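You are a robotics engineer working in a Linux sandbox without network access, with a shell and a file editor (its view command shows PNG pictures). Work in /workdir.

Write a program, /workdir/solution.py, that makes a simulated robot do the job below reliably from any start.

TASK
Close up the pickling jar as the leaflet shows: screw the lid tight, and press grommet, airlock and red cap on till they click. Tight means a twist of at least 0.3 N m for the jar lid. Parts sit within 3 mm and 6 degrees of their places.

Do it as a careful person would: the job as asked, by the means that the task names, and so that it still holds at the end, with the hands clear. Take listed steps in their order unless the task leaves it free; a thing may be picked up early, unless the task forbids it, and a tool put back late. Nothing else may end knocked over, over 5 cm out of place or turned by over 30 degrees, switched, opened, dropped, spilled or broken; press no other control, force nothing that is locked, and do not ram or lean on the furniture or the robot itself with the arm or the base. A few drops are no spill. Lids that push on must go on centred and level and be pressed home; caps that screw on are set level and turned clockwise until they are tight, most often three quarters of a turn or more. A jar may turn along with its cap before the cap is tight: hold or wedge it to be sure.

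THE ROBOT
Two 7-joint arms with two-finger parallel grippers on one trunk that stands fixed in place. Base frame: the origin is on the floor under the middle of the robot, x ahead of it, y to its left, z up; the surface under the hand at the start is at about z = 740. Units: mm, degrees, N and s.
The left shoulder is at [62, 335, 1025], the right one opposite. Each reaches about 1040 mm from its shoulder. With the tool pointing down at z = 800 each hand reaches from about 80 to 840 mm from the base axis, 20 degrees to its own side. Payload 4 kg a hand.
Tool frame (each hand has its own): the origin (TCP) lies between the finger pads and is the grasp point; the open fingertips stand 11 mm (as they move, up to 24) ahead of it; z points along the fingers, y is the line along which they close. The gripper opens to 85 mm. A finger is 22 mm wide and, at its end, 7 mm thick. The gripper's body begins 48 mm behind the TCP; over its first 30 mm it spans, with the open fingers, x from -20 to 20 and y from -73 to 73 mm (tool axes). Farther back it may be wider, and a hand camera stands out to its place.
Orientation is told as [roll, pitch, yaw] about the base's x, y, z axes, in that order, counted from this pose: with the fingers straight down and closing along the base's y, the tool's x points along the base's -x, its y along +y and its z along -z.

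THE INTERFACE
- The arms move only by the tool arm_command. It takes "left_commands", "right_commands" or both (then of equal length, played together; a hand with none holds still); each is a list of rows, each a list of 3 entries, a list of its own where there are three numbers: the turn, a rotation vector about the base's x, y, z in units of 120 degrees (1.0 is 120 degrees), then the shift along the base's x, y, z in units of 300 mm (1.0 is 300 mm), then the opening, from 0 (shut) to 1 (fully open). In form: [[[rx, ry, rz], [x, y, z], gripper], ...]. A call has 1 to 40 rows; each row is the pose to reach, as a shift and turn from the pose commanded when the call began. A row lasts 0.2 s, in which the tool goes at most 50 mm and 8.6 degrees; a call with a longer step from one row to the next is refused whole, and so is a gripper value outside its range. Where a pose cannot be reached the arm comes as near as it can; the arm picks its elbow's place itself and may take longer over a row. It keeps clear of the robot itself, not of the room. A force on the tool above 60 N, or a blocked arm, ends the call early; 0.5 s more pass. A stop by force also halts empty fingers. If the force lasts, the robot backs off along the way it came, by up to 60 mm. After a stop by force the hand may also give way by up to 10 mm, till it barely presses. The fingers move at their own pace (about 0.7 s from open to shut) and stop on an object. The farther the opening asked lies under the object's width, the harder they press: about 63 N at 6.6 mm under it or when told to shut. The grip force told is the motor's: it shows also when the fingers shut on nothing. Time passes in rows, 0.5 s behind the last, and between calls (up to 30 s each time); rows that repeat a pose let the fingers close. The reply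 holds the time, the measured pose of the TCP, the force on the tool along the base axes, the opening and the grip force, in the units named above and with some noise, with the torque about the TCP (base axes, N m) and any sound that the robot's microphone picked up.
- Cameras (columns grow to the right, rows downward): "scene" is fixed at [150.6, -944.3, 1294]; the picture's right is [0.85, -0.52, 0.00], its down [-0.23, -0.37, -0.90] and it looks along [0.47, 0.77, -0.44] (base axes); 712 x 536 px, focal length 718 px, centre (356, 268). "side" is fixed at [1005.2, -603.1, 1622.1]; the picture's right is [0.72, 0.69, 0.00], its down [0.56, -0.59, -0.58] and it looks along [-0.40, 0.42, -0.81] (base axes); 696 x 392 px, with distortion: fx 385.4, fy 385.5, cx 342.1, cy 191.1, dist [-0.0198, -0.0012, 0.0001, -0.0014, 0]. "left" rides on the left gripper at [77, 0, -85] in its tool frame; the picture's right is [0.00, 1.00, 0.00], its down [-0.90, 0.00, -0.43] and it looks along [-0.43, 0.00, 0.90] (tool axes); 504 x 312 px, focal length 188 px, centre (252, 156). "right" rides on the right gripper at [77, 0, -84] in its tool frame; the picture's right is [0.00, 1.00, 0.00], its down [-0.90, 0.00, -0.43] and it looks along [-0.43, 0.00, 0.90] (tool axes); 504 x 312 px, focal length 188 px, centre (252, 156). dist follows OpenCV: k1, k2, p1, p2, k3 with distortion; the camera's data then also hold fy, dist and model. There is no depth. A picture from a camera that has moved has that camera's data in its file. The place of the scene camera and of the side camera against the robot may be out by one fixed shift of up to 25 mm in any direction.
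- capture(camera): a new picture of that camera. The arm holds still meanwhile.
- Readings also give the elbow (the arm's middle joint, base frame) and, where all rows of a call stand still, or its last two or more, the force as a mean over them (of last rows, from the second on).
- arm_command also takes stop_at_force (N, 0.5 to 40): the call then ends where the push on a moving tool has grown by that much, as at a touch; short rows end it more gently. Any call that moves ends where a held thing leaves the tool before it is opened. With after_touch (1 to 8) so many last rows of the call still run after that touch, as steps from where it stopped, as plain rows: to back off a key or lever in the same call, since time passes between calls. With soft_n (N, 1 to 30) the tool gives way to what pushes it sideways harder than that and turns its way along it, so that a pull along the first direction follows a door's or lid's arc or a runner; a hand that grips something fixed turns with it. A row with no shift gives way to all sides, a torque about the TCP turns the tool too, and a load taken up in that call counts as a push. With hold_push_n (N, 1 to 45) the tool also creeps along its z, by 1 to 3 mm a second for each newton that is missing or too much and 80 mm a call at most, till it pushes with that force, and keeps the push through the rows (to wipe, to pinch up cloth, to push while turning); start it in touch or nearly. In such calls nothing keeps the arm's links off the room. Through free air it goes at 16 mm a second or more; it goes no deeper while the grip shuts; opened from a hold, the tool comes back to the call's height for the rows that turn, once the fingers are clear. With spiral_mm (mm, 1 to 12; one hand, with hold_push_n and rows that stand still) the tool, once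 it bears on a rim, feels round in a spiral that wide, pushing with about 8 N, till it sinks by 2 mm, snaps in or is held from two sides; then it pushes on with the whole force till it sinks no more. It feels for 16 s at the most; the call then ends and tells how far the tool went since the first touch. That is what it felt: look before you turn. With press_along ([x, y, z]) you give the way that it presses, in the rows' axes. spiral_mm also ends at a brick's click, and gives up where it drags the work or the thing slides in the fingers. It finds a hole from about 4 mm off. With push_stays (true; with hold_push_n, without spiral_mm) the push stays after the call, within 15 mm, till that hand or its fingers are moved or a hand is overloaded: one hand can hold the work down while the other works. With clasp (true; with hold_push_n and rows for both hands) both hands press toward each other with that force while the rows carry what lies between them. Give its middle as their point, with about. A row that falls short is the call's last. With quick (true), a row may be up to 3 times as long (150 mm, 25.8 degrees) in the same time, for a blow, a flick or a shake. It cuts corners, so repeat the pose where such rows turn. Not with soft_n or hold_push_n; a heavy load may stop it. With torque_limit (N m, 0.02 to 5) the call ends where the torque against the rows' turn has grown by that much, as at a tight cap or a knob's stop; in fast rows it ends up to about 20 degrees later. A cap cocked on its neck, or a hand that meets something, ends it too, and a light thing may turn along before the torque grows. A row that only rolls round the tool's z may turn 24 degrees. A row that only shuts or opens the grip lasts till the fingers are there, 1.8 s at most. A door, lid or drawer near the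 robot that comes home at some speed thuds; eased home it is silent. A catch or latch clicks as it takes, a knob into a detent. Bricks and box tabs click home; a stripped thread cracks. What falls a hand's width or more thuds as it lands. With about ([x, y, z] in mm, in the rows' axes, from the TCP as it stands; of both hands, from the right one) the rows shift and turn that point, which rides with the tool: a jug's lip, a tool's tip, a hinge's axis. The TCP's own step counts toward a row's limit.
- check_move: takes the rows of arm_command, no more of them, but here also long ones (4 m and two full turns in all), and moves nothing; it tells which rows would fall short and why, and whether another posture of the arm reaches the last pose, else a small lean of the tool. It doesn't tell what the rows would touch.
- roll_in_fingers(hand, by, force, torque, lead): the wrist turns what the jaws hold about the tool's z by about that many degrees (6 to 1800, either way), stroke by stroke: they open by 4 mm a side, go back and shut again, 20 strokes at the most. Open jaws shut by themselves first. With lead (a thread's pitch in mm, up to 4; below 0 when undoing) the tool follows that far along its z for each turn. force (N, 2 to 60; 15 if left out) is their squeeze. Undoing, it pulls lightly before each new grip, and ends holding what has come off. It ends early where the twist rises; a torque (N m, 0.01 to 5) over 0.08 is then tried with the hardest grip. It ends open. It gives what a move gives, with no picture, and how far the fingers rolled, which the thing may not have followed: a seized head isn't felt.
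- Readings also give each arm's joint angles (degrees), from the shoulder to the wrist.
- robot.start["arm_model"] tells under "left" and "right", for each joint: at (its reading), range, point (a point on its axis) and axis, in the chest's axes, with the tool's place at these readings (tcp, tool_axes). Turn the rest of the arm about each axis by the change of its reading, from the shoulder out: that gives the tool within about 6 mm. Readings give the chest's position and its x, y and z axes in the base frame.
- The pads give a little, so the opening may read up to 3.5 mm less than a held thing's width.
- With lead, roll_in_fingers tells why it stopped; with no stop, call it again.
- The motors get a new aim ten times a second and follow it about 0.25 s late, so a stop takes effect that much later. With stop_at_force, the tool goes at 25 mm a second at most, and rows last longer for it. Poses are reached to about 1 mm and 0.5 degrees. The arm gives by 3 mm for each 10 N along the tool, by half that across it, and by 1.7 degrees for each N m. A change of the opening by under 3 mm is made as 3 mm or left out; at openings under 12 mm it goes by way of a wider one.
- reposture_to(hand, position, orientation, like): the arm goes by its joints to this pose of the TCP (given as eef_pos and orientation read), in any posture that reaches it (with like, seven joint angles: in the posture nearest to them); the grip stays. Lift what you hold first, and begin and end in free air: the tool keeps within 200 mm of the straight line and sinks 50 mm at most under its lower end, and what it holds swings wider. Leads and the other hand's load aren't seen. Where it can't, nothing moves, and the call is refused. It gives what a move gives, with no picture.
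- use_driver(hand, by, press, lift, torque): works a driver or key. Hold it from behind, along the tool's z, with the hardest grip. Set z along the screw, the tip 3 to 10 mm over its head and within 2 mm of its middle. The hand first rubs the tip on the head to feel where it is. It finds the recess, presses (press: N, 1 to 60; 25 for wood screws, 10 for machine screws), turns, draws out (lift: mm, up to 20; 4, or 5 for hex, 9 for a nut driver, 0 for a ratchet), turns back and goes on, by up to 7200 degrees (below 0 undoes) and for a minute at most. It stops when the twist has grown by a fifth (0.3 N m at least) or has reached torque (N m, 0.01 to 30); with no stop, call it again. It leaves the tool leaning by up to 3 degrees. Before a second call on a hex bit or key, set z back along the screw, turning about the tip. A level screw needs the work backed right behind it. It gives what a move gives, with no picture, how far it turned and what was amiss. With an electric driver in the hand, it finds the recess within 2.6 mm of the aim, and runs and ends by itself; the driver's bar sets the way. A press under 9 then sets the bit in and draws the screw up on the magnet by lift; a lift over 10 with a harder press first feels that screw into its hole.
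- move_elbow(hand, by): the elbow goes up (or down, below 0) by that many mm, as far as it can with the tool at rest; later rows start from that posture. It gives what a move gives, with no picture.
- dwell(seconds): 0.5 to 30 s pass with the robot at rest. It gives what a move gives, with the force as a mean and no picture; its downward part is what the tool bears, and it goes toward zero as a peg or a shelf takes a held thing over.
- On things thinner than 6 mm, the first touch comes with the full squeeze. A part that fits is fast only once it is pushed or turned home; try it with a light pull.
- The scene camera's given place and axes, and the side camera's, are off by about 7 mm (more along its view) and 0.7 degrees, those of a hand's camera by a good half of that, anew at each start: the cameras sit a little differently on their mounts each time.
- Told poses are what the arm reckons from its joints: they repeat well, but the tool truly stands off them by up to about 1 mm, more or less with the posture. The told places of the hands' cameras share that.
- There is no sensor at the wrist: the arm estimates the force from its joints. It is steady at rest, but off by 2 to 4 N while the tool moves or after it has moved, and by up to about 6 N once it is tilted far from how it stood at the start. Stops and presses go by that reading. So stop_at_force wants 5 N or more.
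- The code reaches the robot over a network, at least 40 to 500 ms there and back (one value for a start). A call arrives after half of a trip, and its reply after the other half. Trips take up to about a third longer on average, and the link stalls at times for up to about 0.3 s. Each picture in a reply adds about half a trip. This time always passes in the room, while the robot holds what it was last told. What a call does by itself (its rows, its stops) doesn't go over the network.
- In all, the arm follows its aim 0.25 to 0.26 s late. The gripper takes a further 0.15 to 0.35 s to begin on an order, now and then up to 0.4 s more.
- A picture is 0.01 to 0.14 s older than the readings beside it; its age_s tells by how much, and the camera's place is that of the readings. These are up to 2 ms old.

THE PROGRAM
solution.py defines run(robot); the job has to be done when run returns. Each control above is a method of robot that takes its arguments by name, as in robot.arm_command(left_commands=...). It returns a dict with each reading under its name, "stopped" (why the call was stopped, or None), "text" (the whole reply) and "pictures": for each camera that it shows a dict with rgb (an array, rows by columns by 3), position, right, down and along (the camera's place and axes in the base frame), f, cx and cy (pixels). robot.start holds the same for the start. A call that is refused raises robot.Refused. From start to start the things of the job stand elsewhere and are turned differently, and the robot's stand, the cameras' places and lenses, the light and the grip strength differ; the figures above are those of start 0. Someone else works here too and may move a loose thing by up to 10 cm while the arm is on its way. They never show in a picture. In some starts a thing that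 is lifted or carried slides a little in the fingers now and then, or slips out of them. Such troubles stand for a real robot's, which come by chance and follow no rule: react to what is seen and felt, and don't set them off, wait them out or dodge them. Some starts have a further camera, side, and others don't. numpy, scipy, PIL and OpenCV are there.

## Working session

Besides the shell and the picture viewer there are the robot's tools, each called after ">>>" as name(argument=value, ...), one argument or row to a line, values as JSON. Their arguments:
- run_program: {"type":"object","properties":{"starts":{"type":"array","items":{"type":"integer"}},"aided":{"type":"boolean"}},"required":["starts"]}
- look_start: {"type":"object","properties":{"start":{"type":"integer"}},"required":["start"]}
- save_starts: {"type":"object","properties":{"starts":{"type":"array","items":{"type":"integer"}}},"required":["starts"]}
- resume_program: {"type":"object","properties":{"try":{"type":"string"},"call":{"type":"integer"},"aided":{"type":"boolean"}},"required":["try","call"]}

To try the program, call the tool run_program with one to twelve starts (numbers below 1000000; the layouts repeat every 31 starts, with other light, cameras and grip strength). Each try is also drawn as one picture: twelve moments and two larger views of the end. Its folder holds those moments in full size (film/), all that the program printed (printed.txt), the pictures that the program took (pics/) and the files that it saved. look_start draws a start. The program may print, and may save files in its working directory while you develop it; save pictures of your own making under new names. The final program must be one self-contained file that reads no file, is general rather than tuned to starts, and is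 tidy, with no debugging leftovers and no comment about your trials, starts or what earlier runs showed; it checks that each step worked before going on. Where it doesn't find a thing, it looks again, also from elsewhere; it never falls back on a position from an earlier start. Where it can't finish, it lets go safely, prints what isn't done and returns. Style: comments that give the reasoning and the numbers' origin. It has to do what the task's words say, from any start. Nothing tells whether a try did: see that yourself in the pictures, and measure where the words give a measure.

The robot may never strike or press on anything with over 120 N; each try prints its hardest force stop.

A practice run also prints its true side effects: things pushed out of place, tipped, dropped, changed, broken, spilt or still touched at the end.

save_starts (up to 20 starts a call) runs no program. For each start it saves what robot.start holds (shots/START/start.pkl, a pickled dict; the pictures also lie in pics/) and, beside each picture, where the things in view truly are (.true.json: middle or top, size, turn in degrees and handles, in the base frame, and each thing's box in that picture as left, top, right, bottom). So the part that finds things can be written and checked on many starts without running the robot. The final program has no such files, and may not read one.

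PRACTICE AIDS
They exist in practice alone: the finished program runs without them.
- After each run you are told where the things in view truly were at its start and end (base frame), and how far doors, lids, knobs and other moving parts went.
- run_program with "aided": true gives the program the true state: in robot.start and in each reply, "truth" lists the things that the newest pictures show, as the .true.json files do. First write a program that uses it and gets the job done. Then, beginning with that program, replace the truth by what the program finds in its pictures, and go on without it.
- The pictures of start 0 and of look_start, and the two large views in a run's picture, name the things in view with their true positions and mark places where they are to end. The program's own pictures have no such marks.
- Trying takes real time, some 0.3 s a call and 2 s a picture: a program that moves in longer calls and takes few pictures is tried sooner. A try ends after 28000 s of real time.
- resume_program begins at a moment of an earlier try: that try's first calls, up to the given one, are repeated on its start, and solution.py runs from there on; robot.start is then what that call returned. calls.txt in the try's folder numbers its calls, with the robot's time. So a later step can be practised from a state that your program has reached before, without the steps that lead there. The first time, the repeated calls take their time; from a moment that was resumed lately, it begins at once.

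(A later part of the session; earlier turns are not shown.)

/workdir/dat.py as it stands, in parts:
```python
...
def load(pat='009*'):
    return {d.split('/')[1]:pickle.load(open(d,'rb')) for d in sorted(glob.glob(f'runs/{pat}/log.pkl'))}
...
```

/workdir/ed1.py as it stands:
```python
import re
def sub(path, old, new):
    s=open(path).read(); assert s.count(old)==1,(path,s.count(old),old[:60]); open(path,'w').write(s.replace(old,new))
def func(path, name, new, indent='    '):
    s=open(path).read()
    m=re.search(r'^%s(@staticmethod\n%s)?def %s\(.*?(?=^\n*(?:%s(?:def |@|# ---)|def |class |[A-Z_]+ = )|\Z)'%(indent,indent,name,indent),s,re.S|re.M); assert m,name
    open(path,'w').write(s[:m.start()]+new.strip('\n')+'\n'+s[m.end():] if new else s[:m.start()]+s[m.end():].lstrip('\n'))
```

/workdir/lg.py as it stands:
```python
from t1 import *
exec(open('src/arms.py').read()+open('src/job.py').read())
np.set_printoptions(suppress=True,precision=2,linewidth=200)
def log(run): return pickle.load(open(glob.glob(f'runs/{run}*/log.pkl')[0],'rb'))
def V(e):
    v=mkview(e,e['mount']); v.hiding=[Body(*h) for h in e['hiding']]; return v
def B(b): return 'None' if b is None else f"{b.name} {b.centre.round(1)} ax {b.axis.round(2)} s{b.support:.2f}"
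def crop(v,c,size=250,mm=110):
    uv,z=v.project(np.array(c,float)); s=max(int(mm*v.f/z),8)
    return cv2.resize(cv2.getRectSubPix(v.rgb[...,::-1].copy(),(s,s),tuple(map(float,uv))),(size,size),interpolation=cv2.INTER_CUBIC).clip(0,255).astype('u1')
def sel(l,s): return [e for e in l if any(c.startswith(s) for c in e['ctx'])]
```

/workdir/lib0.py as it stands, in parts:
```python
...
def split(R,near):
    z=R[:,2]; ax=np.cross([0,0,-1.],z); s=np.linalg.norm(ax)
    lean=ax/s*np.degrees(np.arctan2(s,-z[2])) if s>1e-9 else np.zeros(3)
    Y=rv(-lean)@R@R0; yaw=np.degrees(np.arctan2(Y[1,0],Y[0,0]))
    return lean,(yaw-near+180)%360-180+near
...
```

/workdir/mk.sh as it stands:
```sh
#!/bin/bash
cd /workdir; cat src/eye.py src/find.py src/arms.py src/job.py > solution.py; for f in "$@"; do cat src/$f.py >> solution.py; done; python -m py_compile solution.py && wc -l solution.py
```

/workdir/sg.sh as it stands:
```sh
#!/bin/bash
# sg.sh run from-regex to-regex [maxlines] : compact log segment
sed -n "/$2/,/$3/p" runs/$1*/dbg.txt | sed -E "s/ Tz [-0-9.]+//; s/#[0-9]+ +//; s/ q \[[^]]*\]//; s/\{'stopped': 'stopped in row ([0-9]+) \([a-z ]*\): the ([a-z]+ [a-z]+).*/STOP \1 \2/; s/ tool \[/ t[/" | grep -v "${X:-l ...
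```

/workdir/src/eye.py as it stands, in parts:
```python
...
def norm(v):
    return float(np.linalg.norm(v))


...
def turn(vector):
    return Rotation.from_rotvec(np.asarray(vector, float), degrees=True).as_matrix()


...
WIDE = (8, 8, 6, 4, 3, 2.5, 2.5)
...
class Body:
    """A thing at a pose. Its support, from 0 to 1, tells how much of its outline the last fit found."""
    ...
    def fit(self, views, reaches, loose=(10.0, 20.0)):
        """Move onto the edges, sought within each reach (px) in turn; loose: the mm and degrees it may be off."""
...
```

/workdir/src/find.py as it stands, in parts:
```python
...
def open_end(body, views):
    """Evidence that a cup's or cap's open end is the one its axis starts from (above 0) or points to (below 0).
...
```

>>> resume_program(
  try="022_start550546",
  call=276,
  aided=true,
)

```text
start 550546: the program ran to its end; ended at 776 s after 171 calls; force stops 0; side effects: none; picture: runs/025_start550546/film.png
truly, at the start (base frame, mm): glass weight middle [540.0, 162.0, 751.0], turned -52.0 degrees; jar gasket middle [674.0, 163.0, 753.0], turned -50.0 degrees; float cup middle [675.0, -280.0, 764.0], turned -100.0 degrees; jar lid middle [565.0, -148.0, 757.0], turned 107.0 degrees; grommet middle [526.0, -230.0, 748.0], turned 109.0 degrees; airlock middle [607.0, -328.0, 765.0], turned -5.0 degrees; airlock cap middle [661.0, -420.0, 754.0], turned -103.0 degrees; spout middle [576.0, -675.0, 801.0], turned -90.0 degrees; airlock board middle [679.0, -339.0, 757.0], turned -81.0 degrees; carbon cartridge middle [685.0, -645.0, 785.0], turned -90.0 degrees
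truly, at the end (base frame, mm): float cup middle [700.0, -149.0, 914.0], turned -76.0 degrees; jar lid middle [700.0, -150.0, 860.0], turned 113.0 degrees; grommet middle [700.0, -150.0, 877.0], turned 132.0 degrees; airlock middle [700.0, -150.0, 901.0], turned 114.0 degrees; airlock cap middle [661.0, -420.0, 754.0], turned -103.0 degrees; pickling jar middle [700.0, -150.0, 797.0], turned -93.0 degrees; lid board middle [690.0, 129.0, 744.0], turned -102.0 degrees; pickling jar leaflet middle [928.0, 65.0, 873.0], turned -90.0 degrees; airlock board middle [679.0, -339.0, 757.0], turned -81.0 degrees; valve leaflet middle [921.0, -370.0, 873.0], turned 90.0 degrees
goal [0, 0, 0] off [1.6,2.0] [702.0, -149.0, 914.0]
goal [0, 0, 0] off [-0.0,-1.4] [700.0, -152.0, 914.0]
goal [0, -3, 0] off [-0.0,-1.6] [700.0, -152.0, 914.0]
goal [0, 1, 0] off [0.0,-1.5] [700.0, -152.0, 914.0]
goal [0, 1, 0] off [0.5,-1.0] [701.0, -152.0, 914.0]
goal [0, 1, 0] off [-0.0,-0.7] [700.0, -151.0, 914.0]
goal [3, 0, 0] off [0.3,-0.9] [700.0, -151.0, 914.0]
goal [3, 0, 0] off [0.5,-0.8] [701.0, -151.0, 914.0]
goal [3, 0, 0] off [0.5,-0.6] [701.0, -151.0, 914.0]
goal [3, 0, 0] off [2.2,-0.2] [703.0, -151.0, 914.0]
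goal [-1, 0, 0] off [3.0,-0.1] [703.0, -151.0, 914.0]
goal [-1, 0, 0] off [2.2,0.0] [702.0, -151.0, 914.0]
goal [-1, 0, 0] off [1.9,-0.4] [702.0, -151.0, 914.0]
goal [-1, 0, 0] off [1.3,-0.1] [701.0, -151.0, 914.0]
goal [-1, 0, 0] off [0.5,0.2] [700.0, -150.0, 914.0]
goal [-1.5, 3, 0] off [0.1,0.6] [700.0, -150.0, 914.0]
goal [-1.5, 3, 0] off [0.3,0.6] [701.0, -150.0, 914.0]
goal [-1.5, 3, 0] off [0.3,1.1] [700.0, -150.0, 914.0]
goal [-1.5, 3, 0] off [-0.1,0.9] [700.0, -150.0, 914.0]
goal [-1.5, 3, 0] off [-0.4,1.2] [700.0, -150.0, 914.0]
goal [-1.5, 3, 0] off [0.0,1.9] [700.0, -149.0, 914.0]
The float cup stays 1.9 mm off the middle.
goal [0, 0, 0] off [-0.1,1.9] [700.0, -149.0, 914.0]
```

```bash
cd /workdir; grep -h " \. r " runs/025*/dbg.txt | sed 's/ q \[.*\]//' | awk '{print $1,$5,$6,$9}' | sed -n 8,44p
```

```text
541s 1 [700.4,-150.1,966.4] [0.1,-0.1,0.0]
543s 5 [694.8,-153.0,1021.2] [2.0,1.6,-1.7]
545s 8 [699.1,-151.6,994.2] [1.4,0.5,0.3]
551s 13 [700.5,-151.6,973.1] [1.2,1.2,0.0]
552s 3 [683.9,-172.3,964.6] [1.8,2.2,-0.7]
554s 8 [683.9,-172.0,950.4] [-0.1,1.1,0.7]
555s 3 [684.7,-171.2,950.1] [1.0,1.6,8.0]
556s 3 [682.2,-174.5,950.1] [2.3,3.9,6.2]
558s 4 [680.9,-176.4,964.4] [0.9,2.2,-0.6]
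561s 13 [699.2,-152.1,993.9] [0.1,0.8,-1.5]
563s 6 [698.8,-151.4,994.1] [0.1,1.1,-0.7]
565s 6 [698.8,-151.4,994.1] [0.0,1.1,-0.6]
567s 8 [700.3,-151.7,974.2] [0.2,0.2,0.1]
568s 3 [699.2,-182.7,964.6] [1.9,2.1,-0.2]
571s 8 [700.1,-182.7,950.6] [0.8,1.5,1.0]
572s 3 [700.3,-182.2,950.1] [0.1,1.0,6.5]
573s 3 [700.1,-177.0,948.7] [0.4,0.5,4.9]
574s 4 [699.5,-177.8,964.6] [0.7,1.5,-1.2]
576s 8 [699.4,-151.3,994.4] [0.9,0.4,-1.6]
578s 6 [699.6,-151.7,973.9] [0.0,2.3,-0.3]
580s 3 [707.2,-181.8,964.3] [1.6,0.6,-0.2]
582s 8 [707.0,-181.4,950.9] [1.0,1.6,1.2]
583s 3 [706.6,-180.1,949.6] [1.4,1.9,5.8]
584s 3 [706.2,-176.3,948.5] [-1.3,0.1,3.9]
586s 4 [705.7,-177.2,964.4] [1.4,1.4,-1.6]
588s 6 [698.7,-151.5,994.4] [0.9,0.4,-0.3]
590s 6 [698.7,-151.7,994.1] [0.5,1.5,-1.5]
594s 17 [700.5,-151.6,973.8] [1.2,1.1,-1.3]
595s 3 [669.1,-160.9,963.8] [1.8,0.9,-1.4]
597s 8 [670.4,-160.6,950.9] [1.1,0.3,0.5]
598s 3 [671.1,-160.5,950.0] [0.6,0.3,6.6]
600s 3 [675.9,-159.0,948.7] [0.2,0.3,4.9]
601s 4 [675.2,-159.9,964.9] [1.3,1.7,-0.8]
605s 17 [698.5,-151.2,994.1] [0.4,0.8,-0.8]
609s 17 [700.0,-150.7,974.3] [1.2,0.7,-0.9]
610s 3 [670.5,-161.0,964.0] [2.1,2.6,0.1]
613s 8 [671.3,-160.4,950.6] [0.4,0.9,1.0]
```

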